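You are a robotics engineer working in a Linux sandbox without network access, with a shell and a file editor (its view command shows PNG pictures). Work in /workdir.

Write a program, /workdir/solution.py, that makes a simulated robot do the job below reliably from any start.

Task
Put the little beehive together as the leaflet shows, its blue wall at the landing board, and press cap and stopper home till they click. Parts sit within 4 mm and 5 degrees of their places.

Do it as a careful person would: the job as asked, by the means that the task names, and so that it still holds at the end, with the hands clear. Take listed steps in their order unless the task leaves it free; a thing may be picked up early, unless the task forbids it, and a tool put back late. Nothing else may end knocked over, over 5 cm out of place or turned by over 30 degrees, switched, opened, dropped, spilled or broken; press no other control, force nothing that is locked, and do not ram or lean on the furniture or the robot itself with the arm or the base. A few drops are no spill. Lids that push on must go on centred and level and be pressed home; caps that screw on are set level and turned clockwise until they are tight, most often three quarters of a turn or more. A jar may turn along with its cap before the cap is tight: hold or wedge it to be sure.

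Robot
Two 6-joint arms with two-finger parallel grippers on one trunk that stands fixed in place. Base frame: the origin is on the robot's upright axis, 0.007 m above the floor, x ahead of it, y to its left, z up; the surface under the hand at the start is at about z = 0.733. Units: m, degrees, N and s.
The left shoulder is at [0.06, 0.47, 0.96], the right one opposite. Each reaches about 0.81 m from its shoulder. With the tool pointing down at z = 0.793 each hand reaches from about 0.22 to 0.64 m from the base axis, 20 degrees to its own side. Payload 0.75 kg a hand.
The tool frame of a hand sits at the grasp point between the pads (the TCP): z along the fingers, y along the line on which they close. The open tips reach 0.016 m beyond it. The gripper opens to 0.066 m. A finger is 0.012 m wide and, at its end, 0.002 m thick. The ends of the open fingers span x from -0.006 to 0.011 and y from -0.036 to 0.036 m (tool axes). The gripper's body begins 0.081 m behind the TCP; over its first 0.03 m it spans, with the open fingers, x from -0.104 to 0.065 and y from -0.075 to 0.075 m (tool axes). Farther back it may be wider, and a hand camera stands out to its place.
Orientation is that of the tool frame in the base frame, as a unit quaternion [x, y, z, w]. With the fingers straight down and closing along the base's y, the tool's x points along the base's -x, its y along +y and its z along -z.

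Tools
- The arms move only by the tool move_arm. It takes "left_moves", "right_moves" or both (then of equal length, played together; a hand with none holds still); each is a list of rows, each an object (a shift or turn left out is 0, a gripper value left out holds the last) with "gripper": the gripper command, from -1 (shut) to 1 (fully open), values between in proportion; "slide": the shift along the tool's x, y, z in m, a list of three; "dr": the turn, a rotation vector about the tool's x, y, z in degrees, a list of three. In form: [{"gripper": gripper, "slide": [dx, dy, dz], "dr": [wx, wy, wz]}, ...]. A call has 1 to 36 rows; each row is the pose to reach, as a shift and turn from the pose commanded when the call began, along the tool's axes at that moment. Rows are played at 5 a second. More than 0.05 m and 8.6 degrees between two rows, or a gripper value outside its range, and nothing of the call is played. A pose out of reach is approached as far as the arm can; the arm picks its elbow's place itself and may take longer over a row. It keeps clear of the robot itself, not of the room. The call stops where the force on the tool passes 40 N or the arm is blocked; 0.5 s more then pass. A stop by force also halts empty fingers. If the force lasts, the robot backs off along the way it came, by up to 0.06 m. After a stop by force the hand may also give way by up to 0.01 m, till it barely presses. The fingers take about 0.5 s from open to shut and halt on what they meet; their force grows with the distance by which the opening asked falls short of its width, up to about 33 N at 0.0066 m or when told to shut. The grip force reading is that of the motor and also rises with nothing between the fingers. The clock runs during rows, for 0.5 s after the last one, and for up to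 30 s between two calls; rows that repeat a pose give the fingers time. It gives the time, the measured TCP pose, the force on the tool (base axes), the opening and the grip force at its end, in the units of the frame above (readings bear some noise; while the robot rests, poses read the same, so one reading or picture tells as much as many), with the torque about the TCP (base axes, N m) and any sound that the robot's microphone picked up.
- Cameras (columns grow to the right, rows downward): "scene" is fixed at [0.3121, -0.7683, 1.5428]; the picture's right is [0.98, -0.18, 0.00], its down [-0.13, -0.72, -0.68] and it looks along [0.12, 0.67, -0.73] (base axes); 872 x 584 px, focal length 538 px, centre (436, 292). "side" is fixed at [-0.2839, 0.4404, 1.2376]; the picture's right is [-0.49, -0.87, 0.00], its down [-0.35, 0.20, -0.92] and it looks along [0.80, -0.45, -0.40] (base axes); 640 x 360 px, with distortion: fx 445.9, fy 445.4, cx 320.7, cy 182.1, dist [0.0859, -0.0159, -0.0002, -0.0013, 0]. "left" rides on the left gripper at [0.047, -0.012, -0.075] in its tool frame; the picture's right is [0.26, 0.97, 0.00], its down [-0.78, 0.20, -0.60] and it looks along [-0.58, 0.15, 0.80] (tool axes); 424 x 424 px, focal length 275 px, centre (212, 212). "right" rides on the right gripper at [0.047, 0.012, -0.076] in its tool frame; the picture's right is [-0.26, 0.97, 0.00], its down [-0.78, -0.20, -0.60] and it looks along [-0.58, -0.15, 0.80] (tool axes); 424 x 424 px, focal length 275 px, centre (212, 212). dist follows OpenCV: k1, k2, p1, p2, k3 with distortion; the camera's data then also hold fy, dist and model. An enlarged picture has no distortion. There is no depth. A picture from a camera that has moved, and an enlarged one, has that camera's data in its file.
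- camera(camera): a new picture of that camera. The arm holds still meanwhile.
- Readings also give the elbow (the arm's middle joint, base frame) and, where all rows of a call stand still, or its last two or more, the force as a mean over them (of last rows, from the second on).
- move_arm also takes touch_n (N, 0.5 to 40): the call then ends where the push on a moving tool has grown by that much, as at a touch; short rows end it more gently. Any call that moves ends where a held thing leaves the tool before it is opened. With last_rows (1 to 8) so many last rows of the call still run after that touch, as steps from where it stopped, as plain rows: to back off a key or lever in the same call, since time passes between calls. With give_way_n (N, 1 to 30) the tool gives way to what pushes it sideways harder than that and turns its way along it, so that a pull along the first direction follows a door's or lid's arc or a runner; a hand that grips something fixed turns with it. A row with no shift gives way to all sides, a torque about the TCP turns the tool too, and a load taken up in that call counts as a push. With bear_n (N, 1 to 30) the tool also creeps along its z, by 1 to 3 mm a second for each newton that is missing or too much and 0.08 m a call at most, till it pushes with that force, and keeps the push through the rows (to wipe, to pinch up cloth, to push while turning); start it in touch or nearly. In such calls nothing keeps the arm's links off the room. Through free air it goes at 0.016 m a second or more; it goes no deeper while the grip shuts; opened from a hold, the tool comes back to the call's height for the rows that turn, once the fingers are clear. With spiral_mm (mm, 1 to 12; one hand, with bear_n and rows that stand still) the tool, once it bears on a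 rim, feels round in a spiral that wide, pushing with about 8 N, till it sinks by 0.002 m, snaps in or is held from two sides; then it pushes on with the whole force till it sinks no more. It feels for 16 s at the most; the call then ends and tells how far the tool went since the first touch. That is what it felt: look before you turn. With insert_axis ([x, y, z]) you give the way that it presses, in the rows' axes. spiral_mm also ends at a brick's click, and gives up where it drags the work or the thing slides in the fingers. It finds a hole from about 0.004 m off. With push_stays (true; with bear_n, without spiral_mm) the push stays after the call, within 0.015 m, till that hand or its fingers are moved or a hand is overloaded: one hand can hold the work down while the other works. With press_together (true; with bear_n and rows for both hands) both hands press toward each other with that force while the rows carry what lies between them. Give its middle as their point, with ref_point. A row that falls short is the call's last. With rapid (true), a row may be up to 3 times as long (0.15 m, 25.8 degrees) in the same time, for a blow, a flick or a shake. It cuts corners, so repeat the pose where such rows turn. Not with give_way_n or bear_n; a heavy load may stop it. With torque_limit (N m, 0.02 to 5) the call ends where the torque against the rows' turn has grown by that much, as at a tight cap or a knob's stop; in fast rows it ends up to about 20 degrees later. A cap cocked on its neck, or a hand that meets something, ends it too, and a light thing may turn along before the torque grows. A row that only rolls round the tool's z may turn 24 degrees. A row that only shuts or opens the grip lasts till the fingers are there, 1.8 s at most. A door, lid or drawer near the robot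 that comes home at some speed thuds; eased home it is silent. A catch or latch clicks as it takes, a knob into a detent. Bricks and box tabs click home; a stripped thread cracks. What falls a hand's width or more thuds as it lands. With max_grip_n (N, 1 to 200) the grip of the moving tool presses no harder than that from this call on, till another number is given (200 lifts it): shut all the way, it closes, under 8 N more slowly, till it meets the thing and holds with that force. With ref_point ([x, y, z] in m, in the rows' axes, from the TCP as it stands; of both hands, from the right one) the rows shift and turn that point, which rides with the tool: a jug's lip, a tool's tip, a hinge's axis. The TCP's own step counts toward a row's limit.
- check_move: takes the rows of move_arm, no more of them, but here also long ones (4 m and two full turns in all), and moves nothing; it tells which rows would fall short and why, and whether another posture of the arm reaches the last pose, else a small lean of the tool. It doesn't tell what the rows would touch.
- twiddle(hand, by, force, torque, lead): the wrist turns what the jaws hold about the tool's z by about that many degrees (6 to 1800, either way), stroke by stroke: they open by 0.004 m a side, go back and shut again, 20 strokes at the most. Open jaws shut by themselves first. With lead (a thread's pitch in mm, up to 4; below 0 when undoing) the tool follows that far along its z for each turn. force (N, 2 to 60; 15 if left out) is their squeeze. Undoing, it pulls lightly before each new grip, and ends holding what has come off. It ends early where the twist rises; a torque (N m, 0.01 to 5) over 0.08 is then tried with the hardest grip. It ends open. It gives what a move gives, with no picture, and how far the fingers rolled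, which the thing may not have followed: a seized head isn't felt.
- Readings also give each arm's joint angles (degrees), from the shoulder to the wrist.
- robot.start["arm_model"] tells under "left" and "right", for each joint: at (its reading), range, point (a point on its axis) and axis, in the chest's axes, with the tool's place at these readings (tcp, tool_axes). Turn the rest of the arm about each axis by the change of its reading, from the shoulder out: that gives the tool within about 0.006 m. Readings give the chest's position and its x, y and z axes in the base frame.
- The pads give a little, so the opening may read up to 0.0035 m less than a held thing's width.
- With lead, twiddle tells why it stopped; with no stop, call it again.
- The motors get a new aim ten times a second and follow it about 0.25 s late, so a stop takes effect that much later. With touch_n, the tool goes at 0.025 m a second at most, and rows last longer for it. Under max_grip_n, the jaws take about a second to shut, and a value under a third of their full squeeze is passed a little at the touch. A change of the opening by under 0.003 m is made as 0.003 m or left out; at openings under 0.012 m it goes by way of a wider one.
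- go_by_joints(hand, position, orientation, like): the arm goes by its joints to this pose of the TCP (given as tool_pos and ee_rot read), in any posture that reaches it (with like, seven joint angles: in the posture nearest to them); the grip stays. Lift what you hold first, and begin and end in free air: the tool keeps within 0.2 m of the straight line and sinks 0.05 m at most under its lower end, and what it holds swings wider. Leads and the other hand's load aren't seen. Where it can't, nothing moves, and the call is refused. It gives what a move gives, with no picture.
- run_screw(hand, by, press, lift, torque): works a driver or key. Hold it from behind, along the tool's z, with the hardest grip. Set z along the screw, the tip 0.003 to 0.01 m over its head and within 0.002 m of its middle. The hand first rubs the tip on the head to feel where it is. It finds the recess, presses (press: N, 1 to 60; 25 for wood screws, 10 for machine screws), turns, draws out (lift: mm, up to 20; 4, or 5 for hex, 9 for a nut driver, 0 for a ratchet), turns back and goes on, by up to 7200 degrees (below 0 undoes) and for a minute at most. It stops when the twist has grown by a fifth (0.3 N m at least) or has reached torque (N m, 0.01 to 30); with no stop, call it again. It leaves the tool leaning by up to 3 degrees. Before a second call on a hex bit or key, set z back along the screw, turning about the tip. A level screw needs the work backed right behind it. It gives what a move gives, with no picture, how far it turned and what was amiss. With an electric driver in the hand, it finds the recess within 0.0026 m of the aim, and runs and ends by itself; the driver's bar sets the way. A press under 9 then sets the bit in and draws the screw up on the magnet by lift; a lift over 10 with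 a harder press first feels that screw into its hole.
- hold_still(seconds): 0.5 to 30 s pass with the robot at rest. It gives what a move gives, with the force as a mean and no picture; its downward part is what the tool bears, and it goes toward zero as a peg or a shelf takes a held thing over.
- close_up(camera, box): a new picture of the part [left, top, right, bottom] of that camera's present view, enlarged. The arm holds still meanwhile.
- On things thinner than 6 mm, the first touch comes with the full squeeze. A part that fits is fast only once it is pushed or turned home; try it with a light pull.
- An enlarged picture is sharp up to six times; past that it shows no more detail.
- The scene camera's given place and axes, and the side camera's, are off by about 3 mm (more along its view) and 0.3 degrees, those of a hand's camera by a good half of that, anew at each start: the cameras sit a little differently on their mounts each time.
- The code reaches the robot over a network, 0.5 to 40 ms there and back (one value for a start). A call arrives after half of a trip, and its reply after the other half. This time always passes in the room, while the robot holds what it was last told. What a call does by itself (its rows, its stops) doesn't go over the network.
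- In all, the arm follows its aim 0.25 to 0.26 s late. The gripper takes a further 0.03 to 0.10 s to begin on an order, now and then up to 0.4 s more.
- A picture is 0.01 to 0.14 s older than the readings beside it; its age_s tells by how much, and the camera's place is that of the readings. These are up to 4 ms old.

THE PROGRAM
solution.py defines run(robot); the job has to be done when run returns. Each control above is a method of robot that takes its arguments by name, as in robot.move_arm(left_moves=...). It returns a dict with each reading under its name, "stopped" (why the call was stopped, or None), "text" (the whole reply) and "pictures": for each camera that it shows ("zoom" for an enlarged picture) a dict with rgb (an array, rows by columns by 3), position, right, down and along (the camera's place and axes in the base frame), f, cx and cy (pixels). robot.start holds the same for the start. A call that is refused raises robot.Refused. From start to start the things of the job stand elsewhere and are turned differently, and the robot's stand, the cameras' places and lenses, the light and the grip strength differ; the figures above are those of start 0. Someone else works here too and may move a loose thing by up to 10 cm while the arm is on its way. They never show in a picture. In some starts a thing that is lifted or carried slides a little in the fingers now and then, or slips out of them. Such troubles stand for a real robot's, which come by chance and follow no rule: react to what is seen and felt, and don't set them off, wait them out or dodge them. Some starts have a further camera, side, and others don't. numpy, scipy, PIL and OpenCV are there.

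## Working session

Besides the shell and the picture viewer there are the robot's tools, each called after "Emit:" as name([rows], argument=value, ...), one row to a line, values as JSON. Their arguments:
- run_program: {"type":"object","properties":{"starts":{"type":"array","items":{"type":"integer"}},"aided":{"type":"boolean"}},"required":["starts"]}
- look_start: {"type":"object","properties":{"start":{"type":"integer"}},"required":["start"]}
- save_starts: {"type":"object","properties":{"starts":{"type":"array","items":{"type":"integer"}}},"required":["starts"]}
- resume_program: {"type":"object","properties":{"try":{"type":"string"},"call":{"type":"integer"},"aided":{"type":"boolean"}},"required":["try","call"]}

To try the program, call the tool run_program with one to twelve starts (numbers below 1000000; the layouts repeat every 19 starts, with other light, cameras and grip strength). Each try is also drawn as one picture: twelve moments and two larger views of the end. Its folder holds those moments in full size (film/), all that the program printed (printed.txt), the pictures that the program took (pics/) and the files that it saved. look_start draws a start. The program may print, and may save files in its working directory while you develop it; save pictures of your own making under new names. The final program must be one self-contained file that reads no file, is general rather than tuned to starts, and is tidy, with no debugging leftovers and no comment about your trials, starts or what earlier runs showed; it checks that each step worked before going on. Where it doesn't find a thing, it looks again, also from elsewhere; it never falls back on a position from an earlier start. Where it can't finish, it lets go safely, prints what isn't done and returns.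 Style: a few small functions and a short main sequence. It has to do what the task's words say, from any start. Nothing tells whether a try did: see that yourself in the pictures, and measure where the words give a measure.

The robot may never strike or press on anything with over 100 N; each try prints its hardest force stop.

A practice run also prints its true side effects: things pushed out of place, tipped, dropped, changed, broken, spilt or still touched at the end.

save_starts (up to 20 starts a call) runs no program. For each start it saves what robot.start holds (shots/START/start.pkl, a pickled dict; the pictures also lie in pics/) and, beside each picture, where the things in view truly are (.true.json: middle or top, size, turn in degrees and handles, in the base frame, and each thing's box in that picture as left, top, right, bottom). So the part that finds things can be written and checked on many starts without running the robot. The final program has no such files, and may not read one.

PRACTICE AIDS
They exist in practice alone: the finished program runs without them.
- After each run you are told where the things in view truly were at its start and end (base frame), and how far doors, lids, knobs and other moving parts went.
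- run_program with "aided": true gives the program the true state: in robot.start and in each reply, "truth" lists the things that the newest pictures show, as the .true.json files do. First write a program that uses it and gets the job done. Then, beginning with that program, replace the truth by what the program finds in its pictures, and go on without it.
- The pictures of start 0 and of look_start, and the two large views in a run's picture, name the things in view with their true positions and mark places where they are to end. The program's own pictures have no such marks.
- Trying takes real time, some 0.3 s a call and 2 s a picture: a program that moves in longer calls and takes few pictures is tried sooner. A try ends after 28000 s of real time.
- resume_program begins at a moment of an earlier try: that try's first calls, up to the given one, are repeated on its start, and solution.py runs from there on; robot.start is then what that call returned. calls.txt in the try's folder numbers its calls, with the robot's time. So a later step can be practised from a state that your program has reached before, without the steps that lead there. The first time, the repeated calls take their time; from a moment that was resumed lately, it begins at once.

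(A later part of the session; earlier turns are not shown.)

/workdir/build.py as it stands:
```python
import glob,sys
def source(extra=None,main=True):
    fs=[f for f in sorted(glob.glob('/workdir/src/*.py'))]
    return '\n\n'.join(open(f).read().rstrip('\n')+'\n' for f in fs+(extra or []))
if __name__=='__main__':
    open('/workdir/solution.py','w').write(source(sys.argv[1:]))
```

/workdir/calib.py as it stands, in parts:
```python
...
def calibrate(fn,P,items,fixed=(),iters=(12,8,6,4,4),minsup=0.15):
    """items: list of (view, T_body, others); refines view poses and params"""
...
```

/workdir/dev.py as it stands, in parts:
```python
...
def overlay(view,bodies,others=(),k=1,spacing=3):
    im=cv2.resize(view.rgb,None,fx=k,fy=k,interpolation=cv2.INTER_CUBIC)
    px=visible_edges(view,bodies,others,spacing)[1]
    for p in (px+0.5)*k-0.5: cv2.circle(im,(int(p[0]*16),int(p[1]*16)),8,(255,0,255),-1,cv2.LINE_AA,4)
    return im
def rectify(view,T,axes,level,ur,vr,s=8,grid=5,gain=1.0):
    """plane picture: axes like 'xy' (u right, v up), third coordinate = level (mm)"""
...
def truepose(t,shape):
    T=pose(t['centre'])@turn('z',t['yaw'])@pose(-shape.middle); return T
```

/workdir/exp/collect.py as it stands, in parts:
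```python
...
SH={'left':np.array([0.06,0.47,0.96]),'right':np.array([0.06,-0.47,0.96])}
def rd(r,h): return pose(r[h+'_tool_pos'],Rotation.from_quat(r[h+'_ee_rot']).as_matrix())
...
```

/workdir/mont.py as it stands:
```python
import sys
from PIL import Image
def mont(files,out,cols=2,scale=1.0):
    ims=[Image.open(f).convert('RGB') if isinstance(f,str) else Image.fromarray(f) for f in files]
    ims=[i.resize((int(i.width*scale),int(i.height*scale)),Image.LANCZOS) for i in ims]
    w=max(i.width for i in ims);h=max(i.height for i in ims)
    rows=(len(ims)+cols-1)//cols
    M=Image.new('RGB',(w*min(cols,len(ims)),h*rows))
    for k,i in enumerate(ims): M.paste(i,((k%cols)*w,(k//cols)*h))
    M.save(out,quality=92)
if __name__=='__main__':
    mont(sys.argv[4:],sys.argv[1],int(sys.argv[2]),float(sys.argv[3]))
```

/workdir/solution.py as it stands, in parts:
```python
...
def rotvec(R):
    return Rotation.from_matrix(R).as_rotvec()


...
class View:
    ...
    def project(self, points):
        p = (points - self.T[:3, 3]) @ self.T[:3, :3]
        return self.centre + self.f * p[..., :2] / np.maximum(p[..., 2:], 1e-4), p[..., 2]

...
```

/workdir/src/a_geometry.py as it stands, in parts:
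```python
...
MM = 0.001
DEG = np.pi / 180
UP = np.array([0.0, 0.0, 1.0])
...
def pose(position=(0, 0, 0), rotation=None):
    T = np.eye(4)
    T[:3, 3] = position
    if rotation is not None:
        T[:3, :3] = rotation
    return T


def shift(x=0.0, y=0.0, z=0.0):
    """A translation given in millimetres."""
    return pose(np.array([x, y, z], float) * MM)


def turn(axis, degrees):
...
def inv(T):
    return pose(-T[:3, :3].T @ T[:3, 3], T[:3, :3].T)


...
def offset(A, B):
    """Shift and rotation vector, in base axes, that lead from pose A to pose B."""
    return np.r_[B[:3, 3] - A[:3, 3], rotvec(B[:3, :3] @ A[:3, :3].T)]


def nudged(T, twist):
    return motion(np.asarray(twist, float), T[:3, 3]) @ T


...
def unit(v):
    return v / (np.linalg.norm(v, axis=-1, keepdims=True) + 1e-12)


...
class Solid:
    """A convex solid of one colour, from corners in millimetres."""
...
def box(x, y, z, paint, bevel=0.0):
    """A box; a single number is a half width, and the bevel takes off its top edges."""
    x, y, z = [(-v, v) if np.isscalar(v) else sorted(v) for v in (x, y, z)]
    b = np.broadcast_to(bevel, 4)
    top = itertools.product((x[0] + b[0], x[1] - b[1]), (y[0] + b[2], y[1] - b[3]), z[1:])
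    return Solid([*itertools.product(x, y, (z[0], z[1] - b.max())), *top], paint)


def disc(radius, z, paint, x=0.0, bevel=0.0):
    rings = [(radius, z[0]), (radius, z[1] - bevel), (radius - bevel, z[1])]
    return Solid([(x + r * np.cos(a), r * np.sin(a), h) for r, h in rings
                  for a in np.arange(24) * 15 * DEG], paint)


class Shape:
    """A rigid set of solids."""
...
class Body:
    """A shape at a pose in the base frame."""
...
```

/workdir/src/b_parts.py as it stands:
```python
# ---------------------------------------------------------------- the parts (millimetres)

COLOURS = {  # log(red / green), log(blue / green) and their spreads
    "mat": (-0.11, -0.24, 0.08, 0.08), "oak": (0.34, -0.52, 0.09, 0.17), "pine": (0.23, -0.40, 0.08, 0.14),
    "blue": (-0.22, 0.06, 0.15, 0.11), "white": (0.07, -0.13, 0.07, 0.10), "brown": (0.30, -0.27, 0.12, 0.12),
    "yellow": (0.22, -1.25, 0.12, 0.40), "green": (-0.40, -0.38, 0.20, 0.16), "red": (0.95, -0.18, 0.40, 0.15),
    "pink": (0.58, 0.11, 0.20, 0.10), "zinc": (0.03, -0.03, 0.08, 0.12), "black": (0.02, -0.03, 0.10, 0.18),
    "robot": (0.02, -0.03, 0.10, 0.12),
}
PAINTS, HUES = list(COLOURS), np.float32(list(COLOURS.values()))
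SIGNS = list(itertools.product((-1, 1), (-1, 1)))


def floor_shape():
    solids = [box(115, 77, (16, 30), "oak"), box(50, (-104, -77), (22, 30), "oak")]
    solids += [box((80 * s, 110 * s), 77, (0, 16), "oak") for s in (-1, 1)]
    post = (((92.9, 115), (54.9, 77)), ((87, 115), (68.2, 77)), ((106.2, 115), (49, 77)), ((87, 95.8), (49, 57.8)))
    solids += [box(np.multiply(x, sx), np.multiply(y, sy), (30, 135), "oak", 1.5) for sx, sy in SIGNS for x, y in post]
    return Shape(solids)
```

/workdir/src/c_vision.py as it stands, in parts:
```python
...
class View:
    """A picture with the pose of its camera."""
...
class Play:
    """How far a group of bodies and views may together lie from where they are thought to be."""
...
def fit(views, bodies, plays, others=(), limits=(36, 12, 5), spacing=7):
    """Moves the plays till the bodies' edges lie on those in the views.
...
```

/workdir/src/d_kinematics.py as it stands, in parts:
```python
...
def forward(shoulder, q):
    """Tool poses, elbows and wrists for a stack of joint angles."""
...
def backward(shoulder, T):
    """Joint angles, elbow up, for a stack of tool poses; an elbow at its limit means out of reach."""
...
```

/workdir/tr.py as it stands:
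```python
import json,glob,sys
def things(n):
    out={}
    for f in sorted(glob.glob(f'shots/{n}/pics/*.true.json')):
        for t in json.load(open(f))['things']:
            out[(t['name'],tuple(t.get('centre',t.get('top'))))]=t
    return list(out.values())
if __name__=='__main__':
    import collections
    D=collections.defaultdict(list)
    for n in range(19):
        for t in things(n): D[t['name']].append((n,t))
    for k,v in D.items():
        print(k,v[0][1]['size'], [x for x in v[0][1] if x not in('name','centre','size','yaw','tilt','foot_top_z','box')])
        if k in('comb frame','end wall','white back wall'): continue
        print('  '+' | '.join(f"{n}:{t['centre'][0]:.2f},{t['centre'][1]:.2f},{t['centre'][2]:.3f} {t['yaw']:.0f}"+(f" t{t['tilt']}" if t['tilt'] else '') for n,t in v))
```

View /workdir/v/a.jpg

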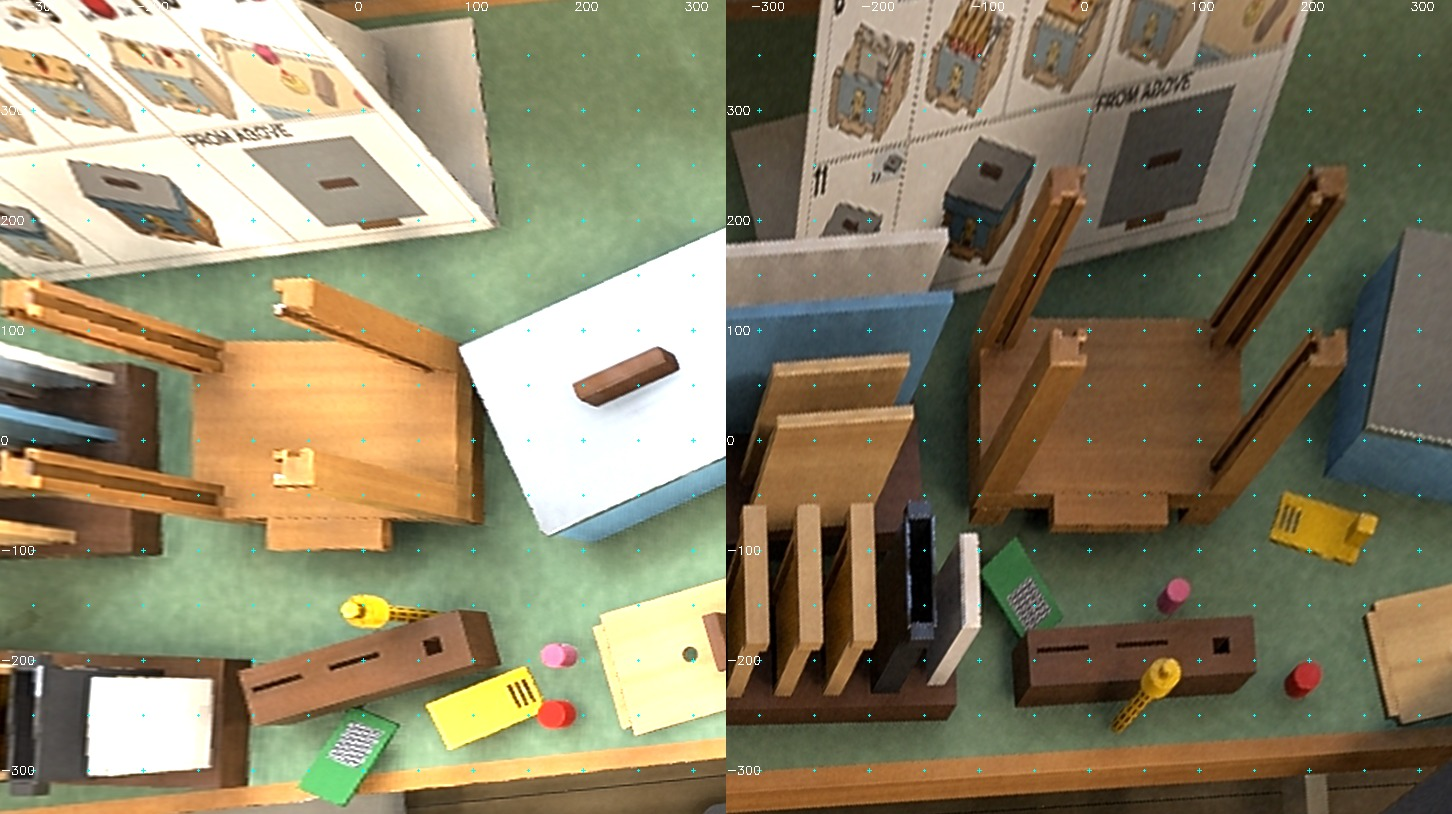

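```bash
cd /workdir; cat >> src/b_parts.py <<'E'


def long_wall_shape(paint, rail_top):
    """The notched ledge is on the +y side, the rails for a slide on the -y side."""
    solids = [box(92.5, 5, (0, 105), paint), box(86, (5, 13), (78.3, 86.8), "pine")]
    solids += [box((max(x - 7.5, -86), min(x + 7.5, 86)), (5, 13), (86.8, 93.6), "pine", 2)
               for x in 35 * (np.arange(6) - 2.5)]
    for s in (-1, 1):
        solids += [box((22.4 * s, 28.4 * s), (-13, -5), (20, rail_top), "zinc"),
                   box((17 * s, 28.4 * s), (-13, -9), (20, rail_top), "zinc")]
    return Shape(solids)


def frame_shape():
    bars = [box(7.9, (40 * s, 46 * s), (0, 76.4), "pine") for s in (-1, 1)]
    return Shape([box(9.5, 56.5, (76.4, 85), "pine"), box(7.9, 46, (0, 6), "pine"), box(1.5, 40, (6, 76.4), "yellow"), *bars])


def feeder_shape():
    solids = [box(12, 46, (0, 3), "black")]
    for s in (-1, 1):
        solids += [box((9.5 * s, 12 * s), 46, (0, 85), "black"), box(12, (43 * s, 46 * s), (0, 85), "black"),
                   box(9.4, (46 * s, 56.5 * s), (76.4, 85), "black")]
    return Shape(solids)


def slide_shape(paint):
    return Shape([box(22, (-3, 0), (0, 80), paint), box(7.5, (-17.6, -3), (64, 79.7), paint)])


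SHAPES = {
    "floor": floor_shape(),
    "blue wall": long_wall_shape("blue", 48),
    "white wall": long_wall_shape("white", 55),
    "end wall": Shape([box(54.5, 5, (0, 105), "pine", 1.5)]),
    "yellow slide": slide_shape("yellow"),
    "green slide": slide_shape("green"),
    "feeder": feeder_shape(),
    "slab": Shape([box(7.6, 39, (0, 76), "white", 2)]),
    "frame": frame_shape(),
    "crown board": Shape([box(95, 48, (0, 4.7), "pine"), box(86, 57, (0, 4.7), "pine"),
                          box((13.2, 26.6), 25.7, (4.7, 22.7), "brown", 1),
                          disc(7, (4, 4.72), "mat", -17.5), disc(9.1, (4, 4.72), "mat", 70)]),
    "cage": Shape([disc(6.4, (0, 51.5), "yellow"), disc(13.1, (51.5, 62.3), "yellow"), disc(5.9, (62.3, 70), "yellow")]),
    "stopper": Shape([disc(8.8, (0, 5), "red"), disc(12.5, (5, 17.4), "red", bevel=1)]),
    "cap": Shape([disc(10.6, (0, 14), "pink", bevel=1)]),
    "roof": Shape([box(126, 88, (44.5, 47.5), "zinc"), box(123.3, 85.4, (0, 44.5), "blue"),
                   box(39.5, 7.6, (47.5, 67.3), "brown", 1)]),
    "wall rack": Shape([box(105.2, (-103.4, 65), (0, 20), "brown")]),
    "frame rack": Shape([box((-244.3, 18), 58, (0, 20), "brown")]),
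}
E
cat >> dev.py <<'E'
NAMES={'hive floor':'floor','blue front wall':'blue wall','white back wall':'white wall','end wall':'end wall','yellow entrance slide':'yellow slide','green vent slide':'green slide','comb frame':'frame','black feeder':'feeder','sugar slab':'slab','crown board':'crown board','queen cage':'cage','hive roof':'roof'}
SC=np.array([1e3]*3+[1/DEG]*3)
def truebodies(TT,slides=False):
    B=[]
    for t in TT:
        n=NAMES[t['name']]
        if 'slide' in n:
            if slides: B.append(Body(n,SHAPES[n],pose(t['centre'])@turn('z',t['yaw'])@turn('x',-90 if t['tilt']==90 else t['tilt'])@pose(-SHAPES[n].middle)))
            continue
        B.append(Body(n,SHAPES[n],truepose(t,SHAPES[n])))
        if n=='blue wall': B.append(Body('wall rack',SHAPES['wall rack'],B[-1].T@shift(z=-6)))
        if n=='slab': B.append(Body('frame rack',SHAPES['frame rack'],B[-1].T@shift(z=-6)))
    return B
E
cat > t8.py <<'E'
from dev import *
exec(open('exp/collect.py').read())
out={}
for n in (4,3):
    TT,log=pickle.load(open(f'runs/005_start{n}/log.pkl','rb'))
    B=truebodies(TT); V=[];H=[]
    for e in log:
        v=View(e['full']);z=View(e['zoom']);h=Body('h',None,rd(e['reply'],e['hand']))
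        fit([v],B,[Play([h,v,z],5,2.5)],limits=(50,25,10,5)); V.append((v,z));H.append(h)
    for it in range(3):
        fit([x for v in V for x in v],B,[Play([b],(1,1,0),(0,0,0.5)) for b in B],limits=(5,))
        sup=[]
        for (v,z),h in zip(V,H):
            s=fit([v,z],B,[Play([h,v,z],3,1)],limits=(8,5)); sup.append(sum(a*b for a,b in s.values())/sum(b for a,b in s.values()))
    print(np.percentile(sup,[0,10,50]))
    out[n]=([(e['hand'],e['aim'],e['reply'],h.T) for e,h in zip(log,H)],[(b.name,b.T) for b in B],[v.T for v,z in V])
pickle.dump(out,open('v/hands.pkl','wb'))
E
time python3 t8.py
cat > t9.py <<'E'
from dev import *
exec(open('exp/collect.py').read())
out=pickle.load(open('v/hands.pkl','rb'))
def jac(h,q):
    T=forward(SH[h],q)[0]
    return np.array([offset(T,forward(SH[h],q+1e-5*np.eye(6)[i])[0])/1e-5 for i in range(6)]).T
if __name__=='__main__':
  for n in out:
    for h in ('right','left'):
        L=[x for x in out[n][0] if x[0]==h]
        Q=np.array([backward(SH[h],rd(r,h)) for _,a,r,T in L]); Qt=np.array([backward(SH[h],T) for _,a,r,T in L]); Qa=np.array([backward(SH[h],a) for _,a,r,T in L])
        E=np.array([offset(rd(r,h),T) for _,a,r,T in L])
        print(n,h,'dq mean',(Qt-Q).mean(0)/DEG,'sd',(Qt-Q).std(0)/DEG,'\n  cart',E.mean(0)*SC,E.std(0)*SC,'\n  track',(Q-Qa).mean(0)/DEG,(Q-Qa).std(0)/DEG)
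E
python3 t9.py
```

```text
[0.23 0.31 0.37]
[0.24 0.31 0.39]
4 right dq mean [-0.47 -1.12  1.54  1.98 -1.42 -0.19] sd [0.37 0.61 1.28 0.34 0.8  0.56] 
  cart [-2.01 -0.16  1.43  1.8   0.26 -0.81] [2.45 2.39 2.84 0.56 1.09 0.61] 
  track [-0.14  0.24  0.26  0.49 -0.09 -0.22] [0.16 0.73 0.71 0.39 0.39 0.46]
4 left dq mean [-0.72 -1.26  2.2   0.27 -3.2  -1.3 ] sd [0.35 0.94 1.72 0.41 1.05 0.93] 
  cart [-1.75 -5.42  0.53 -1.24 -1.45  0.69] [3.71 3.1  2.87 0.91 0.81 0.84] 
  track [ 0.02  0.54 -0.31  0.13  0.25 -0.14] [0.1  0.73 0.6  0.33 0.37 0.31]
3 right dq mean [-0.06  0.14 -0.42  0.01  0.47 -1.1 ] sd [0.19 0.26 0.33 0.3  0.33 0.41] 
  cart [ 0.46 -0.07  0.81 -0.35  0.03  0.94] [1.15 0.87 1.05 0.32 0.35 0.36] 
  track [-0.13  0.36  0.    0.51  0.09 -0.22] [0.16 0.6  0.51 0.49 0.29 0.54]
3 left dq mean [-0.51 -0.96  1.96  0.44 -2.46 -1.92] sd [0.28 0.84 1.71 0.46 0.83 0.84] 
  cart [-1.28 -4.03 -0.49 -0.94 -0.77  1.12] [1.53 2.   2.37 1.25 0.56 0.59] 
  track [ 0.01  0.58 -0.19 -0.09  0.23  0.05] [0.15 0.88 0.69 0.39 0.42 0.32]
real	0m52.457s
user	1m8.327s
sys	0m0.671s
```

```bash
cd /workdir; cat > t10.py <<'E'
from t9 import *
def feats(h,q,qa):
    T,el,wr=forward(SH[h],q); J=jac(h,q); p=T[:3,3]; R=T[:3,:3]
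    rot=lambda A,c:np.vstack([np.cross(A.T,p-c).T,A]); tr=lambda A:np.vstack([A,0*A])
    G={}
    G['off']=J*DEG
    G['sin']=J*np.sin(q)*DEG; G['cos']=J*np.cos(q)*DEG; G['lin']=J*q*DEG
    G['sin2']=np.c_[J*np.sin(2*q),J*np.cos(2*q)]*DEG
    ms=[(0.8,(SH[h]+el)/2,1),(0.8,(el+wr)/2,2),(0.9,wr+0.4*(p-wr),4)]; piv=[SH[h],SH[h],el,wr,wr,wr]
    tau=np.array([sum(m*9.8*np.cross(c-piv[j],-UP)@J[3:,j] for m,c,k in ms if k>=j) for j in range(6)])
    G['grav']=J*tau*DEG*[1,.2,.3,1,1,1]; G['back']=J*np.tanh(tau/0.05)*DEG
    G['trk']=J*(qa-q)
    G['brot']=rot(np.eye(3),SH[h])*DEG; G['btr']=tr(np.eye(3))*5*MM
    G['trot']=rot(R,p)*DEG; G['ttr']=tr(R)*5*MM
    G['len']=tr(np.c_[unit(el-SH[h]),unit(wr-el)])*5*MM
    G['wrot']=rot(np.eye(3),p)*DEG
    for k in ('off','grav','back'):
        G[k+'R']=G[k]*np.r_[0,0,0,1,1,1][:,None]
    return G
W=np.array([1e3]*3+[1/DEG*4]*3)
sets=[]
for n in out:
    for h in ('right','left'):
        L=[x for x in out[n][0] if x[0]==h]
        F=[feats(h,backward(SH[h],rd(r,h)),backward(SH[h],a)) for _,a,r,T in L]
        E=np.array([offset(rd(r,h),T) for _,a,r,T in L])*W
        sets.append((F,E))
def cv(keys,show=False):
    res=[]
    for F,E in sets:
        A=np.array([np.hstack([f[k] for k in keys])*W[:,None] for f in F]); w=np.ones(len(A))
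        for it in range(4):
            H=np.einsum('n,nij,nik->jk',w,A,A)+np.eye(A.shape[2])*0.3; x=np.linalg.solve(H,np.einsum('n,nij,ni->j',w,A,E))
            r=E-A@x; w=1/(1+(r**2).sum(1)/9)
        C=np.linalg.inv(H); r=np.array([np.linalg.solve(np.eye(6)-wi*a@C@a.T,ri) for a,ri,wi in zip(A,r,w)])
        res.append(np.median(np.abs(r),0)*1.48/[1,1,1,4,4,4])
        if show: print(x,res[-1])
    return np.mean(res,0)
if __name__=='__main__':
  keys=['ttr','trot']
  for step in range(7):
    sc={k:cv(keys+[k]) for k in sets[0][0][0] if k not in keys}
    k=min(sc,key=lambda k:(sc[k]*[1,1,1,4,4,4]).sum()); keys.append(k); print(k,sc[k])
  cv(keys[:6],True)
E
python3 t10.py
```

```text
off [1.42 1.58 1.17 0.32 0.32 0.43]
btr [0.65 0.61 0.84 0.29 0.26 0.39]
lin [0.59 0.65 0.75 0.25 0.19 0.29]
brot [0.55 0.58 0.54 0.23 0.19 0.27]
wrot [0.57 0.6  0.55 0.22 0.19 0.27]
trk [0.58 0.68 0.66 0.17 0.18 0.25]
len [0.62 0.63 0.62 0.19 0.18 0.23]
[ 0.16 -0.23  0.01  0.2  -0.   -0.14 -0.33  0.35  0.38  1.92 -0.61 -0.14 -1.1  -0.27  0.21 -0.05 -0.41 -0.41 -0.34 -0.33 -0.13  0.13 -0.07 -0.33] [0.6  0.48 0.48 0.24 0.17 0.31]
[-0.61  0.3   0.45 -0.06 -0.15 -0.4  -0.05  0.1  -0.24  0.1  -1.88 -0.4  -1.69  0.06  0.21  0.   -0.12 -0.1  -0.35 -0.17 -0.11  0.1   0.11 -0.05] [0.61 0.72 0.64 0.22 0.25 0.3 ]
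[-0.15 -0.03  0.14  0.03 -0.21 -0.49  0.02 -0.21  0.22 -0.18  0.77 -0.49  0.12  0.05  0.11  0.01 -0.3  -0.3  -0.23 -0.23 -0.1  -0.09  0.36  0.02] [0.41 0.47 0.59 0.18 0.15 0.24]
[-0.27  0.26  0.74 -0.09  0.1  -0.87 -0.18 -0.91 -0.08  0.63 -0.99 -0.87 -1.11  0.07 -0.02 -0.08 -0.15 -0.16 -0.18 -0.2  -0.12  0.34  0.97 -0.18] [0.57 0.67 0.45 0.25 0.21 0.24]
```

```bash
cd /workdir
cat > exp/fric.py <<'E'
import pickle
SH={'left':np.array([0.06,0.47,0.96]),'right':np.array([0.06,-0.47,0.96])}
def rd(r,h): return pose(r[h+'_tool_pos'],Rotation.from_quat(r[h+'_ee_rot']).as_matrix())
def run(robot):
    s=robot.start; TT=s['truth']; log=[]; pics=[]
    tz=TT[0]['foot_top_z'][0]; h='right'; aim=rd(s,h); sc=View(s['pictures']['scene'])
    def go(T,tag,n=1,g=None,**kw):
        nonlocal aim
        qa,qb=backward(SH[h],aim),backward(SH[h],T)
        while True:
            P=forward(SH[h],np.linspace(qa,qb,n+1))[0]
            if all(a<45 and b<8 for a,b in map(apart,P[:-1],P[1:])): break
            n+=1
        P=P[1:]
        for k in range(0,n,36):
            rows=[inv(aim)@p for p in P[k:k+36]]
            r=robot.move_arm(**{h+'_moves':[{'slide':D[:3,3].tolist(),'dr':(rotvec(D[:3,:3])/DEG).tolist(),**({} if g is None else {'gripper':g})} for D in rows]},**kw)
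            aim=P[k:k+36][-1]
        r.pop('truth',0); log.append((tag,aim,r))
        return r
    def hold(t,tag):
        r=robot.hold_still(seconds=t); r.pop('truth',0); log.append((tag,aim,r)); return r
    p=np.array([0.45,-0.25,1.05]); d=unit(p-sc.T[:3,3]); z=unit(np.array([0.3,0,-1.0])-d*(d@[0.3,0,-1.0])); R=np.c_[np.cross(d,z),d,z]
    for a,g in ((0,1),(90,1),(45,1),(-45,1),(-90,1),(-90,-0.5),(90,-0.5),(90,-1)):
        r=go(pose(p,R)@turn('z',a),'pic',g=g); r=hold(1,'pic')
        o=[rd(r,h),r[h+'_finger_gap'],robot.camera(camera=h)['pictures'][h]]
        for back,w in ((0.1,110),(0.035,50)):
            u,v=sc.project(p-back*z)[0]; o.append(robot.close_up(camera='scene',box=[int(u-w*1.49),int(v-w),int(u+w*1.49),int(v+w)])['pictures']['zoom'])
        pics.append(o)
    T0=pose([0.55,-0.25,0.96])@turn('z',20)@turn('y',155); q0=backward(SH[h],T0)
    go(T0,'arr',n=8)
    for t in (0.5,0.5,1,2,4,8): hold(t,'creep')
    for k in list(range(1,13))+list(range(11,-13,-1))+list(range(-11,9)):
        go(forward(SH[h],q0+k*0.15*DEG)[0],'stair')
    for t in (0.5,1,4): hold(t,'creep2')
    T1=pose([0.5,-0.27,tz+0.06])@turn('y',180)
    go(T1,'pre',n=12)
    for kw in (dict(touch_n=4),dict()):
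        r=go(aim@shift(z=60 if kw else 110),'touch',n=12,**kw); print(r['stopped'],r[h+'_tool_pos'],r[h+'_wrist_force'],[k for k in r if not k.startswith(('left','right','chest'))])
        for k in range(5): r=go(aim@shift(z=-10),'back',n=2); print(r[h+'_tool_pos'],r[h+'_wrist_force'],end='')
    pickle.dump((TT,log,pics),open('log.pkl','wb'))
E
python3 build.py exp/fric.py
```

```text
(no output)
```

Emit:
run_program(starts=[4], aided=true)

```text
start 4: the program crashed; ended at 3 s after 4 calls; force stops 0; side effects: none; picture: runs/006_start4/film.png
truly, at the start (base frame, m): hive floor middle [0.507, -0.066, 0.8], turned -86.0 degrees; blue front wall middle [0.556, 0.206, 0.791], turned -78.0 degrees; white back wall middle [0.605, 0.217, 0.791], turned -78.0 degrees; end wall middle [0.511, 0.196, 0.791], turned -78.0 degrees; end wall middle [0.47, 0.187, 0.791], turned -78.0 degrees; yellow entrance slide middle [0.401, -0.143, 0.735], turned 97.0 degrees; green vent slide middle [0.327, -0.23, 0.735], turned 148.0 degrees; comb frame middle [0.325, 0.352, 0.781], turned -86.0 degrees; comb frame middle [0.329, 0.308, 0.781], turned -86.0 degrees; comb frame middle [0.332, 0.264, 0.781], turned -86.0 degrees; comb frame middle [0.335, 0.22, 0.781], turned -86.0 degrees; black feeder middle [0.338, 0.173, 0.781], turned -86.0 degrees; sugar slab middle [0.341, 0.128, 0.776], turned -86.0 degrees; crown board middle [0.356, -0.412, 0.744], turned -90.0 degrees; queen cage middle [0.663, -0.129, 0.767], turned 139.0 degrees; hive roof middle [0.589, -0.434, 0.766], turned 169.0 degrees
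truly, at the end (base frame, m): hive floor middle [0.507, -0.066, 0.8], turned -86.0 degrees; blue front wall middle [0.556, 0.206, 0.791], turned -78.0 degrees; white back wall middle [0.605, 0.217, 0.791], turned -78.0 degrees; end wall middle [0.511, 0.196, 0.791], turned -78.0 degrees; end wall middle [0.47, 0.187, 0.791], turned -78.0 degrees; yellow entrance slide middle [0.401, -0.143, 0.735], turned 97.0 degrees; green vent slide middle [0.327, -0.23, 0.735], turned 148.0 degrees; comb frame middle [0.325, 0.352, 0.781], turned -86.0 degrees; comb frame middle [0.329, 0.308, 0.781], turned -86.0 degrees; comb frame middle [0.332, 0.264, 0.781], turned -86.0 degrees; comb frame middle [0.335, 0.22, 0.781], turned -86.0 degrees; black feeder middle [0.338, 0.173, 0.781], turned -86.0 degrees; sugar slab middle [0.341, 0.128, 0.776], turned -86.0 degrees; crown board middle [0.356, -0.412, 0.744], turned -90.0 degrees; queen cage middle [0.663, -0.129, 0.767], turned 139.0 degrees; hive roof middle [0.589, -0.434, 0.766], turned 169.0 degrees
Traceback (most recent call last):
  File "solution.py", line 491, in run
    u,v=sc.project(p-back*z)[0]; o.append(robot.close_up(camera='scene',box=[int(u-w*1.49),int(v-w),int(u+w*1.49),int(v+w)])['pictures']['zoom'])
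                                          ~~~~~~~~~~~~~~^^^^^^^^^^^^^^^^^^^^^^^^^^^^^^^^^^^^^^^^^^^^^^^^^^^^^^^^^^^^^^^^^^^^
Refused: -8 is not a number from 0 to 584
```

```bash
cd /workdir; cat > t11.py <<'E'
from t9 import *
TT,log,pics=pickle.load(open('runs/006_start4/log.pkl','rb'))
h='right'; q0=None
for i,(tag,a,r) in enumerate(log):
    if tag=='arr': q0=backward(SH[h],a)
    if tag in('arr','creep','creep2') or tag=='stair' and i%2==0: print(tag,'%.2f'%((backward(SH[h],a)-q0)[0]/DEG),(backward(SH[h],rd(r,h))-q0)/DEG, r[h+'_tool_pos'] if tag!='stair' else '')
ims=[]
for k,ax,ur,j in ((0,'xz',(-120,80),3),(1,'yz',(-85,85),3)):
    ims.append(rectify(View(pics[k][j]),pics[k][0],ax,0,ur,(-260,25),s=2.6,grid=10,gain=2.2))
for k,ax,ur,j in ((0,'xz',(-36,36),4),(1,'yz',(-80,5),4)):
    ims.append(rectify(View(pics[k][j]),pics[k][0],ax,0,ur,(-123.2,25),s=5,grid=5,gain=2.2)[:741])
Image.fromarray(np.hstack([i[:740] for i in ims])).save('v/a.jpg',quality=92)
E
rm v/a.jpg; python3 t11.py
```

```text
Traceback (most recent call last):
  File "/workdir/t11.py", line 2, in <module>
    TT,log,pics=pickle.load(open('runs/006_start4/log.pkl','rb'))
                            ~~~~^^^^^^^^^^^^^^^^^^^^^^^^^^^^^^^^
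FileNotFoundError: [Errno 2] No such file or directory: 'runs/006_start4/log.pkl'
```

View /workdir/v/a.jpg

```text
The path /workdir/v/a.jpg does not exist. Please provide a valid path.
```

```bash
cd /workdir; sed -i 's/p=np.array(\[0.45,-0.25,1.05\])/p=np.array([0.48,-0.25,0.92])/; s/u,v=sc.project(p-back\*z)\[0\];/u,v=sc.project(p-back*z)[0]; v=max(v,w+1);/' exp/fric.py; python3 build.py exp/fric.py; sed -i 's/006_start4/007_start4/' t11.py
```

```text
(no output)
```

Emit:
run_program(starts=[4], aided=true)

```text
start 4: the program ran to its end; ended at 119 s after 119 calls; force stops 1, the hardest at 49 N; side effects: none; picture: runs/007_start4/film.png
truly, at the start (base frame, m): hive floor middle [0.507, -0.066, 0.8], turned -86.0 degrees; blue front wall middle [0.556, 0.206, 0.791], turned -78.0 degrees; white back wall middle [0.605, 0.217, 0.791], turned -78.0 degrees; end wall middle [0.511, 0.196, 0.791], turned -78.0 degrees; end wall middle [0.47, 0.187, 0.791], turned -78.0 degrees; yellow entrance slide middle [0.401, -0.143, 0.735], turned 97.0 degrees; green vent slide middle [0.327, -0.23, 0.735], turned 148.0 degrees; comb frame middle [0.325, 0.352, 0.781], turned -86.0 degrees; comb frame middle [0.329, 0.308, 0.781], turned -86.0 degrees; comb frame middle [0.332, 0.264, 0.781], turned -86.0 degrees; comb frame middle [0.335, 0.22, 0.781], turned -86.0 degrees; black feeder middle [0.338, 0.173, 0.781], turned -86.0 degrees; sugar slab middle [0.341, 0.128, 0.776], turned -86.0 degrees; crown board middle [0.356, -0.412, 0.744], turned -90.0 degrees; queen cage middle [0.663, -0.129, 0.767], turned 139.0 degrees; hive roof middle [0.589, -0.434, 0.766], turned 169.0 degrees
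truly, at the end (base frame, m): hive floor middle [0.507, -0.066, 0.8], turned -86.0 degrees; blue front wall middle [0.556, 0.206, 0.791], turned -78.0 degrees; white back wall middle [0.605, 0.217, 0.791], turned -78.0 degrees; end wall middle [0.511, 0.196, 0.791], turned -78.0 degrees; end wall middle [0.47, 0.187, 0.791], turned -78.0 degrees; yellow entrance slide middle [0.401, -0.143, 0.735], turned 97.0 degrees; green vent slide middle [0.327, -0.23, 0.735], turned 148.0 degrees; comb frame middle [0.325, 0.352, 0.781], turned -86.0 degrees; comb frame middle [0.329, 0.308, 0.781], turned -86.0 degrees; comb frame middle [0.332, 0.264, 0.781], turned -86.0 degrees; comb frame middle [0.335, 0.22, 0.781], turned -86.0 degrees; black feeder middle [0.338, 0.173, 0.781], turned -86.0 degrees; sugar slab middle [0.341, 0.128, 0.776], turned -86.0 degrees; crown board middle [0.356, -0.412, 0.744], turned -90.0 degrees; queen cage middle [0.663, -0.129, 0.767], turned 139.0 degrees; hive roof middle [0.589, -0.434, 0.766], turned 169.0 degrees
stopped in row 11 (right hand): the force on the tool changed by as much as was asked; the commanded pose now lies on the row's line, as far along as the tool got [0.4984, -0.2666, 0.7478] [-1.2, 0.9, 4.3] ['stopped', 'text', 'clock', 'stopped in row 11 (right hand)', 'pictures']
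[0.4949, -0.2679, 0.7479] [2.7, 0.5, -4.8][0.4955, -0.2675, 0.759] [4.8, 1.7, -5.0][0.4946, -0.2681, 0.768] [2.7, 0.6, -4.4][0.4939, -0.2684, 0.7775] [0.7, 0.3, -5.2][0.4934, -0.2684, 0.787] [0.3, -1.2, -5.0]stopped in row 10 (right hand): the force on the tool passed its limit at 49 N (the readings are from after the stop); the commanded pose is now the measured one [0.5006, -0.2639, 0.7484] [3.4, 1.0, 1.3] ['stopped', 'text', 'clock', 'stops so far', 'stopped in row 10 (right hand)', 'pictures']
[0.4983, -0.2656, 0.7488] [8.3, 4.5, -6.1][0.4983, -0.2656, 0.7593] [7.6, 3.2, -4.6][0.4979, -0.2657, 0.7689] [6.4, 3.4, -4.7][0.4974, -0.2662, 0.778] [5.7, 2.7, -4.7][0.4969, -0.2668, 0.7877] [4.5, 3.1, -4.6]
```

```bash
cd /workdir; python3 t11.py
```

```text
arr 0.00 [-0.03  1.27 -0.38  0.66  0.29  0.12] [0.55, -0.2484, 0.9501]
creep 0.00 [-0.01  1.22 -0.27  0.7   0.12 -0.22] [0.5499, -0.2481, 0.95]
creep 0.00 [-0.01  1.22 -0.27  0.7   0.12 -0.22] [0.5499, -0.2481, 0.95]
creep 0.00 [-0.01  1.22 -0.27  0.7   0.12 -0.22] [0.5499, -0.2481, 0.95]
creep 0.00 [-0.01  1.22 -0.27  0.7   0.12 -0.22] [0.5499, -0.2481, 0.95]
creep 0.00 [-0.    1.21 -0.24  0.7   0.11 -0.21] [0.5498, -0.2481, 0.95]
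creep 0.00 [-0.    1.21 -0.24  0.7   0.11 -0.21] [0.5498, -0.2481, 0.95]
stair 0.30 [-0.08  1.23  0.34  1.49  0.05 -0.52] 
stair 0.60 [0.24 1.31 0.39 1.47 0.62 0.19] 
stair 0.90 [0.55 1.22 0.97 1.9  0.59 0.43] 
stair 1.20 [1.07 1.21 1.14 1.78 0.87 1.12] 
stair 1.50 [1.24 1.14 1.58 2.18 1.   1.12] 
stair 1.80 [1.62 1.25 1.95 2.31 1.42 1.59] 
stair 1.50 [1.48 1.4  1.81 2.43 1.9  1.3 ] 
stair 1.20 [1.19 1.32 1.76 2.16 1.26 0.99] 
stair 0.90 [0.87 1.41 1.59 1.89 0.95 0.66] 
stair 0.60 [0.45 1.36 1.28 1.75 0.79 0.29] 
stair 0.30 [0.21 1.38 1.   1.57 0.63 0.14] 
stair 0.00 [-0.24  1.01  0.66  1.19  0.28 -0.41] 
stair -0.30 [-0.27  0.97  0.22  0.58  0.05 -0.41] 
stair -0.60 [-0.66  0.55  0.1   0.46 -0.44 -0.78] 
stair -0.90 [-0.96  0.19 -0.27  0.06 -0.82 -1.2 ] 
stair -1.20 [-1.24  0.04 -0.66 -0.27 -1.02 -1.45] 
stair -1.50 [-1.67 -0.09 -1.19 -0.35 -0.91 -1.77] 
stair -1.80 [-2.09 -0.49 -1.37 -0.49 -1.49 -2.41] 
stair -1.50 [-1.9  -0.47 -1.48 -0.54 -1.53 -2.08] 
stair -1.20 [-1.43 -0.52 -1.22 -0.41 -1.55 -1.42] 
stair -0.90 [-1.24 -0.48 -1.16 -0.03 -0.93 -1.28] 
stair -0.60 [-0.92 -0.48 -0.68  0.27 -0.75 -1.06] 
stair -0.30 [-0.56 -0.54 -0.43  0.45 -0.52 -0.65] 
stair 0.00 [-0.35 -0.26 -0.23  0.78  0.23 -0.67] 
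stair 0.30 [-0.   -0.17  0.29  0.98  0.13 -0.16] 
stair 0.60 [0.52 0.12 0.76 1.25 0.23 0.39] 
stair 0.90 [0.75 0.35 0.96 1.56 0.67 0.63] 
stair 1.20 [1.02 0.63 1.26 1.99 0.95 0.85] 
creep2 1.20 [0.99 0.68 1.26 2.18 0.97 0.73] [0.5354, -0.2403, 0.9441]
creep2 1.20 [0.99 0.68 1.26 2.18 0.97 0.73] [0.5354, -0.2403, 0.9441]
creep2 1.20 [0.99 0.68 1.26 2.18 0.97 0.73] [0.5354, -0.2403, 0.9441]
```

View /workdir/v/a.jpg

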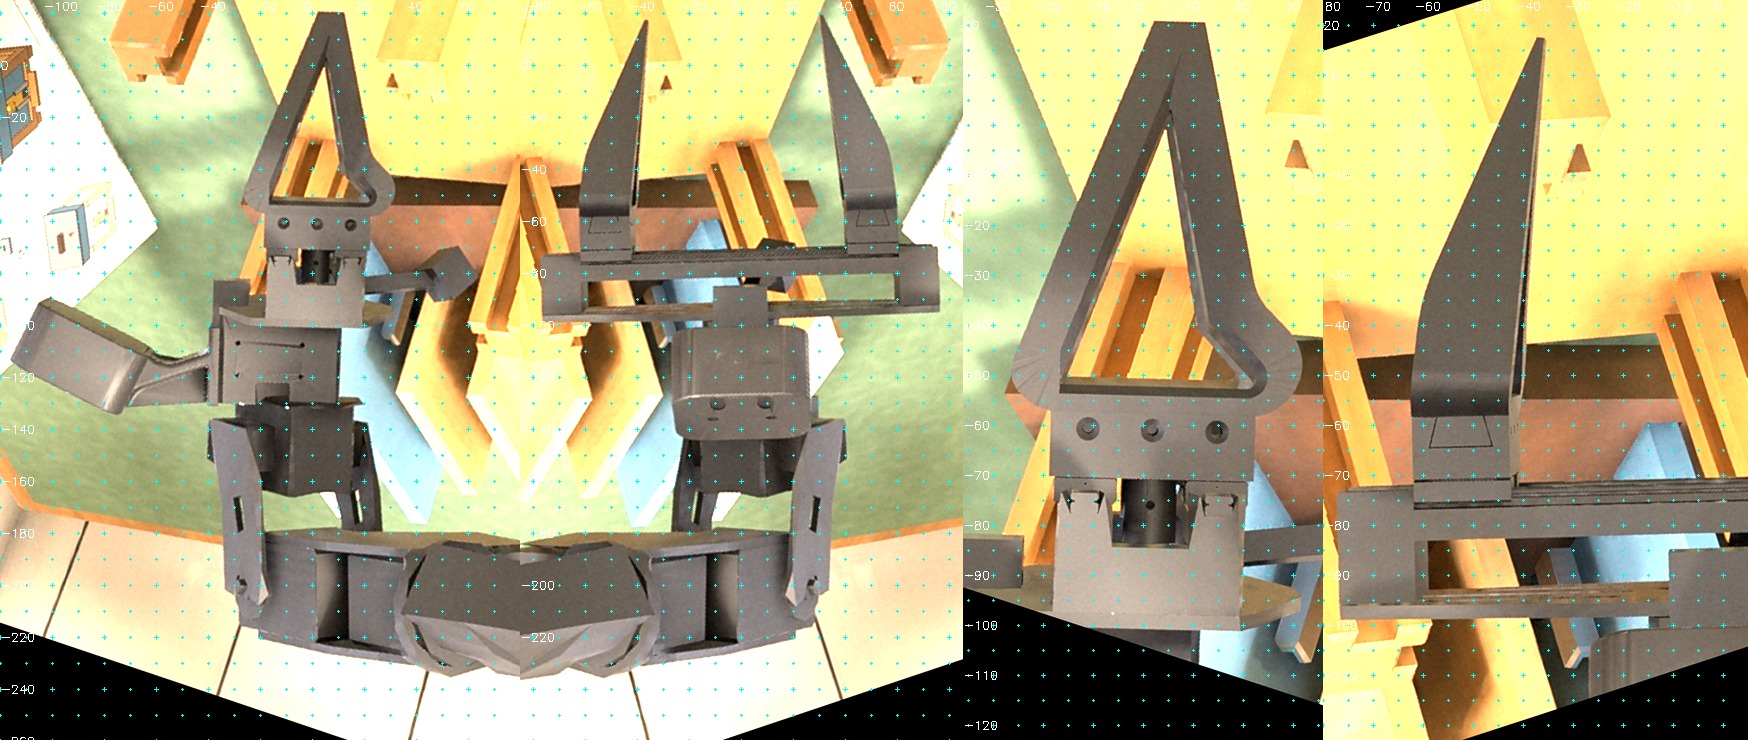

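```bash
cd /workdir
cat > t12.py <<'E'
from t10 import *
import t10
sets.clear()
for n in (4,3):
    TT,log=pickle.load(open(f'runs/005_start{n}/log.pkl','rb'))
    for h in ('right','left'):
        I=[i for i,e in enumerate(log) if e['hand']==h]
        C=[View(log[i]['full']).T for i in I]; Rd=[rd(log[i]['reply'],h) for i in I]
        Q=[np.delete(log[i]['reply'][h+'_joint angles'],2)*([-1,1,1,-1,1,-1] if h=='left' else 1)*DEG for i in I]
        Fk=[forward(SH[h],q)[0] for q in Q]
        for nm,X in (('read',Rd),('fk',Fk)):
            M=[inv(a)@c for a,c in zip(X,C)]; d=np.array([offset(M[0],m) for m in M]); print(n,h,nm,d.std(0)*SC)
        M=nudged(M[0],d.mean(0)); print('  mount',M[:3,3]*1e3,rotvec(M[:3,:3])/DEG)
        X=[c@inv(M) for c in C]; d=np.array([offset(x,r) for x,r in zip(X,Rd)]); print('  cam vs read',d.mean(0)*SC,d.std(0)*SC)
        sets.append(([feats(h,backward(SH[h],x),backward(SH[h],log[i]['aim'])) for x,i in zip(X,I)],np.array([offset(x,out[n][2][i]@inv(M)) for x,i in zip(X,I)])*W))
keys=['ttr','trot']
for step in range(8):
    sc={k:cv(keys+[k]) for k in sets[0][0][0] if k not in keys}
    k=min(sc,key=lambda k:(sc[k]*[1,1,1,4,4,4]).sum()); keys.append(k); print(k,sc[k])
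cv(keys[:8],True)
E
python3 t12.py
```

```text
4 right read [0.18 0.19 0.17 0.08 0.09 0.06]
4 right fk [0.39 0.34 0.29 0.08 0.09 0.06]
  mount [ 47.9   13.22 -76.09] [-25.73 -33.39 100.72]
  cam vs read [-0.15 -0.05  0.16  0.01  0.09 -0.04] [0.18 0.17 0.2  0.08 0.06 0.05]
4 left read [0.15 0.17 0.15 0.08 0.11 0.08]
4 left fk [0.37 0.3  0.3  0.08 0.1  0.06]
  mount [ 46.9  -12.24 -76.2 ] [-31.23 -23.98  72.32]
  cam vs read [-0.19  0.09  0.14  0.    0.13  0.03] [0.17 0.15 0.2  0.06 0.08 0.06]
3 right read [0.18 0.15 0.17 0.05 0.05 0.04]
3 right fk [0.36 0.33 0.3  0.04 0.05 0.04]
  mount [ 47.91  13.12 -76.12] [-25.72 -33.42 100.84]
  cam vs read [-0.08 -0.02  0.24  0.02  0.02 -0.03] [0.18 0.15 0.17 0.06 0.05 0.05]
3 left read [0.15 0.18 0.16 0.05 0.05 0.05]
3 left fk [0.31 0.26 0.28 0.04 0.05 0.05]
  mount [ 46.93 -12.16 -76.41] [-31.21 -24.    72.4 ]
  cam vs read [-0.08  0.06  0.31 -0.03  0.01  0.02] [0.22 0.2  0.16 0.06 0.06 0.06]
off [1.42 1.57 1.17 0.32 0.32 0.43]
btr [0.65 0.61 0.84 0.29 0.26 0.39]
lin [0.59 0.65 0.75 0.25 0.19 0.29]
brot [0.55 0.58 0.55 0.22 0.19 0.28]
backR [0.58 0.61 0.55 0.21 0.2  0.27]
wrot [0.56 0.61 0.56 0.21 0.19 0.26]
back [0.58 0.59 0.55 0.21 0.19 0.26]
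trk [0.6  0.72 0.63 0.18 0.19 0.24]
[ 0.17 -0.23 -0.02  0.21 -0.   -0.22 -0.31  0.49  0.47  1.84 -0.64 -0.22 -1.02 -0.27  0.4  -0.02 -0.48 -0.43 -0.32 -0.29 -0.12  0.12 -0.12 -0.31 -0.   -0.09 -0.09  0.04  0.03  0.    0.15  0.07 -0.22] [0.65 0.45 0.59 0.22 0.18 0.32]
[-0.63  0.3   0.5  -0.06 -0.15 -0.44 -0.    0.09 -0.23  0.12 -1.75 -0.44 -1.85 -0.01  0.08  0.01 -0.16 -0.16 -0.34 -0.3  -0.11  0.14  0.02 -0.   -0.    0.07  0.07  0.01 -0.07  0.   -0.04  0.1  -0.18] [0.57 0.76 0.52 0.2  0.23 0.26]
[-0.15 -0.04  0.11  0.03 -0.2  -0.46 -0.01 -0.08  0.28 -0.17  0.74 -0.46  0.11  0.12  0.22  0.03 -0.34 -0.31 -0.19 -0.19 -0.1  -0.09  0.29 -0.01 -0.   -0.06 -0.06  0.06  0.02  0.    0.03  0.01  0.11] [0.48 0.49 0.58 0.19 0.14 0.23]
[-0.28  0.25  0.71 -0.1   0.13 -0.78 -0.2  -1.33 -0.07  0.73 -0.92 -0.78 -1.06  0.11 -0.14 -0.06 -0.11 -0.16 -0.06 -0.24 -0.11  0.58  1.25 -0.2  -0.    0.22  0.22  0.12 -0.05  0.   -0.39 -0.21  0.23] [0.56 0.73 0.55 0.23 0.21 0.25]
```

```bash
cd /workdir; cat > t13.py <<'E'
from calib import *
exec(open('exp/collect.py').read())
def finger(p,g=33):
    s=[]
    for a in(-1,1):
        s.append(Solid([(x,a*(g+y),z) for z,xs,ys in ((p.z,(p.a0,p.a1),(p.i0,p.o0)),(-28,(p.b0,p.b1),(p.i1,p.o1))) for x in xs for y in ys],'black'))
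        s.append(box((-24,27),(a*(g+1),a*(g+24)),(-72,-26),'robot'))
    return Shape(s)
P=dict(z=16,a0=-2,a1=7,i0=0,o0=1.5,b0=-18,b1=17,i1=3,o1=19)
S=finger(NS(**P)); it=[]; M=[]
TT,log,pics=pickle.load(open('runs/007_start4/log.pkl','rb'))
for o in pics[:5]:
    v=View(o[4]); b=Body('b',S,o[0]); fit([v],[b],[Play([v],4,2,pivot=b.middle)],limits=(50,20,8)); it+=[(v,o[0],[])]
for n in range(19):
    s=pickle.load(open(f'shots/{n}/start.pkl','rb'))
    for h in('left','right'):
        v=View(s['pictures'][h]); T=rd(s,h); b=Body('b',S,T); M.append((n,h,v,v.T,T)); fit([v],[b],[Play([v],2,0.2)],limits=(16,8)); it.append((v,T,[]))
S=calibrate(finger,P,it,fixed=['z','i0'],iters=(12,8,6,4,4,4))
D=[]
for n,h,v,T0,T in M:
    v.T=T0; b=Body('b',S,T); s=fit([v],[b],[Play([v],2,0.2)],limits=(16,8,4),spacing=3)[b][0]
    d=offset(np.eye(4),inv(T)@v.T@inv(T0)@T)*SC; D.append([*d,s])
    if n in(3,4): print(n,h,d)
D=np.array(D)
for k in(0,1): print(D[k::2].mean(0),D[k::2].std(0),D[k::2,6].min())
mont([overlay(v,[Body('b',S,T)])[:424,-636:][:,:424] for v,T,o in (it[0],it[2],it[8],it[9])],'v/a.jpg',4)
E
rm v/a.jpg; python3 t13.py
```

```text
finger 43 / 43 sup 0.42 a0=-2.3(~0.5) a1=7.6(~0.5) o0=1.3 b0=-18.1(~0.5) b1=16.3(~0.4) i1=4.3 o1=21.1
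3 left [-2.2   1.4   3.33 -0.01  0.03 -0.03]
3 right [-1.29 -0.31 -0.04 -0.08 -0.09  0.11]
4 left [-3.41  1.4   1.8  -0.03 -0.08  0.  ]
4 right [ 0.56 -1.15 -0.61 -0.    0.    0.04]
[-0.91 -0.33  0.69  0.04 -0.04 -0.06  0.43] [1.8  1.1  2.16 0.05 0.03 0.08 0.08] 0.3076845456476081
[-1.88 -1.01  0.59 -0.04 -0.05  0.08  0.43] [1.3  0.94 1.51 0.05 0.03 0.07 0.1 ] 0.2578312716038107
```

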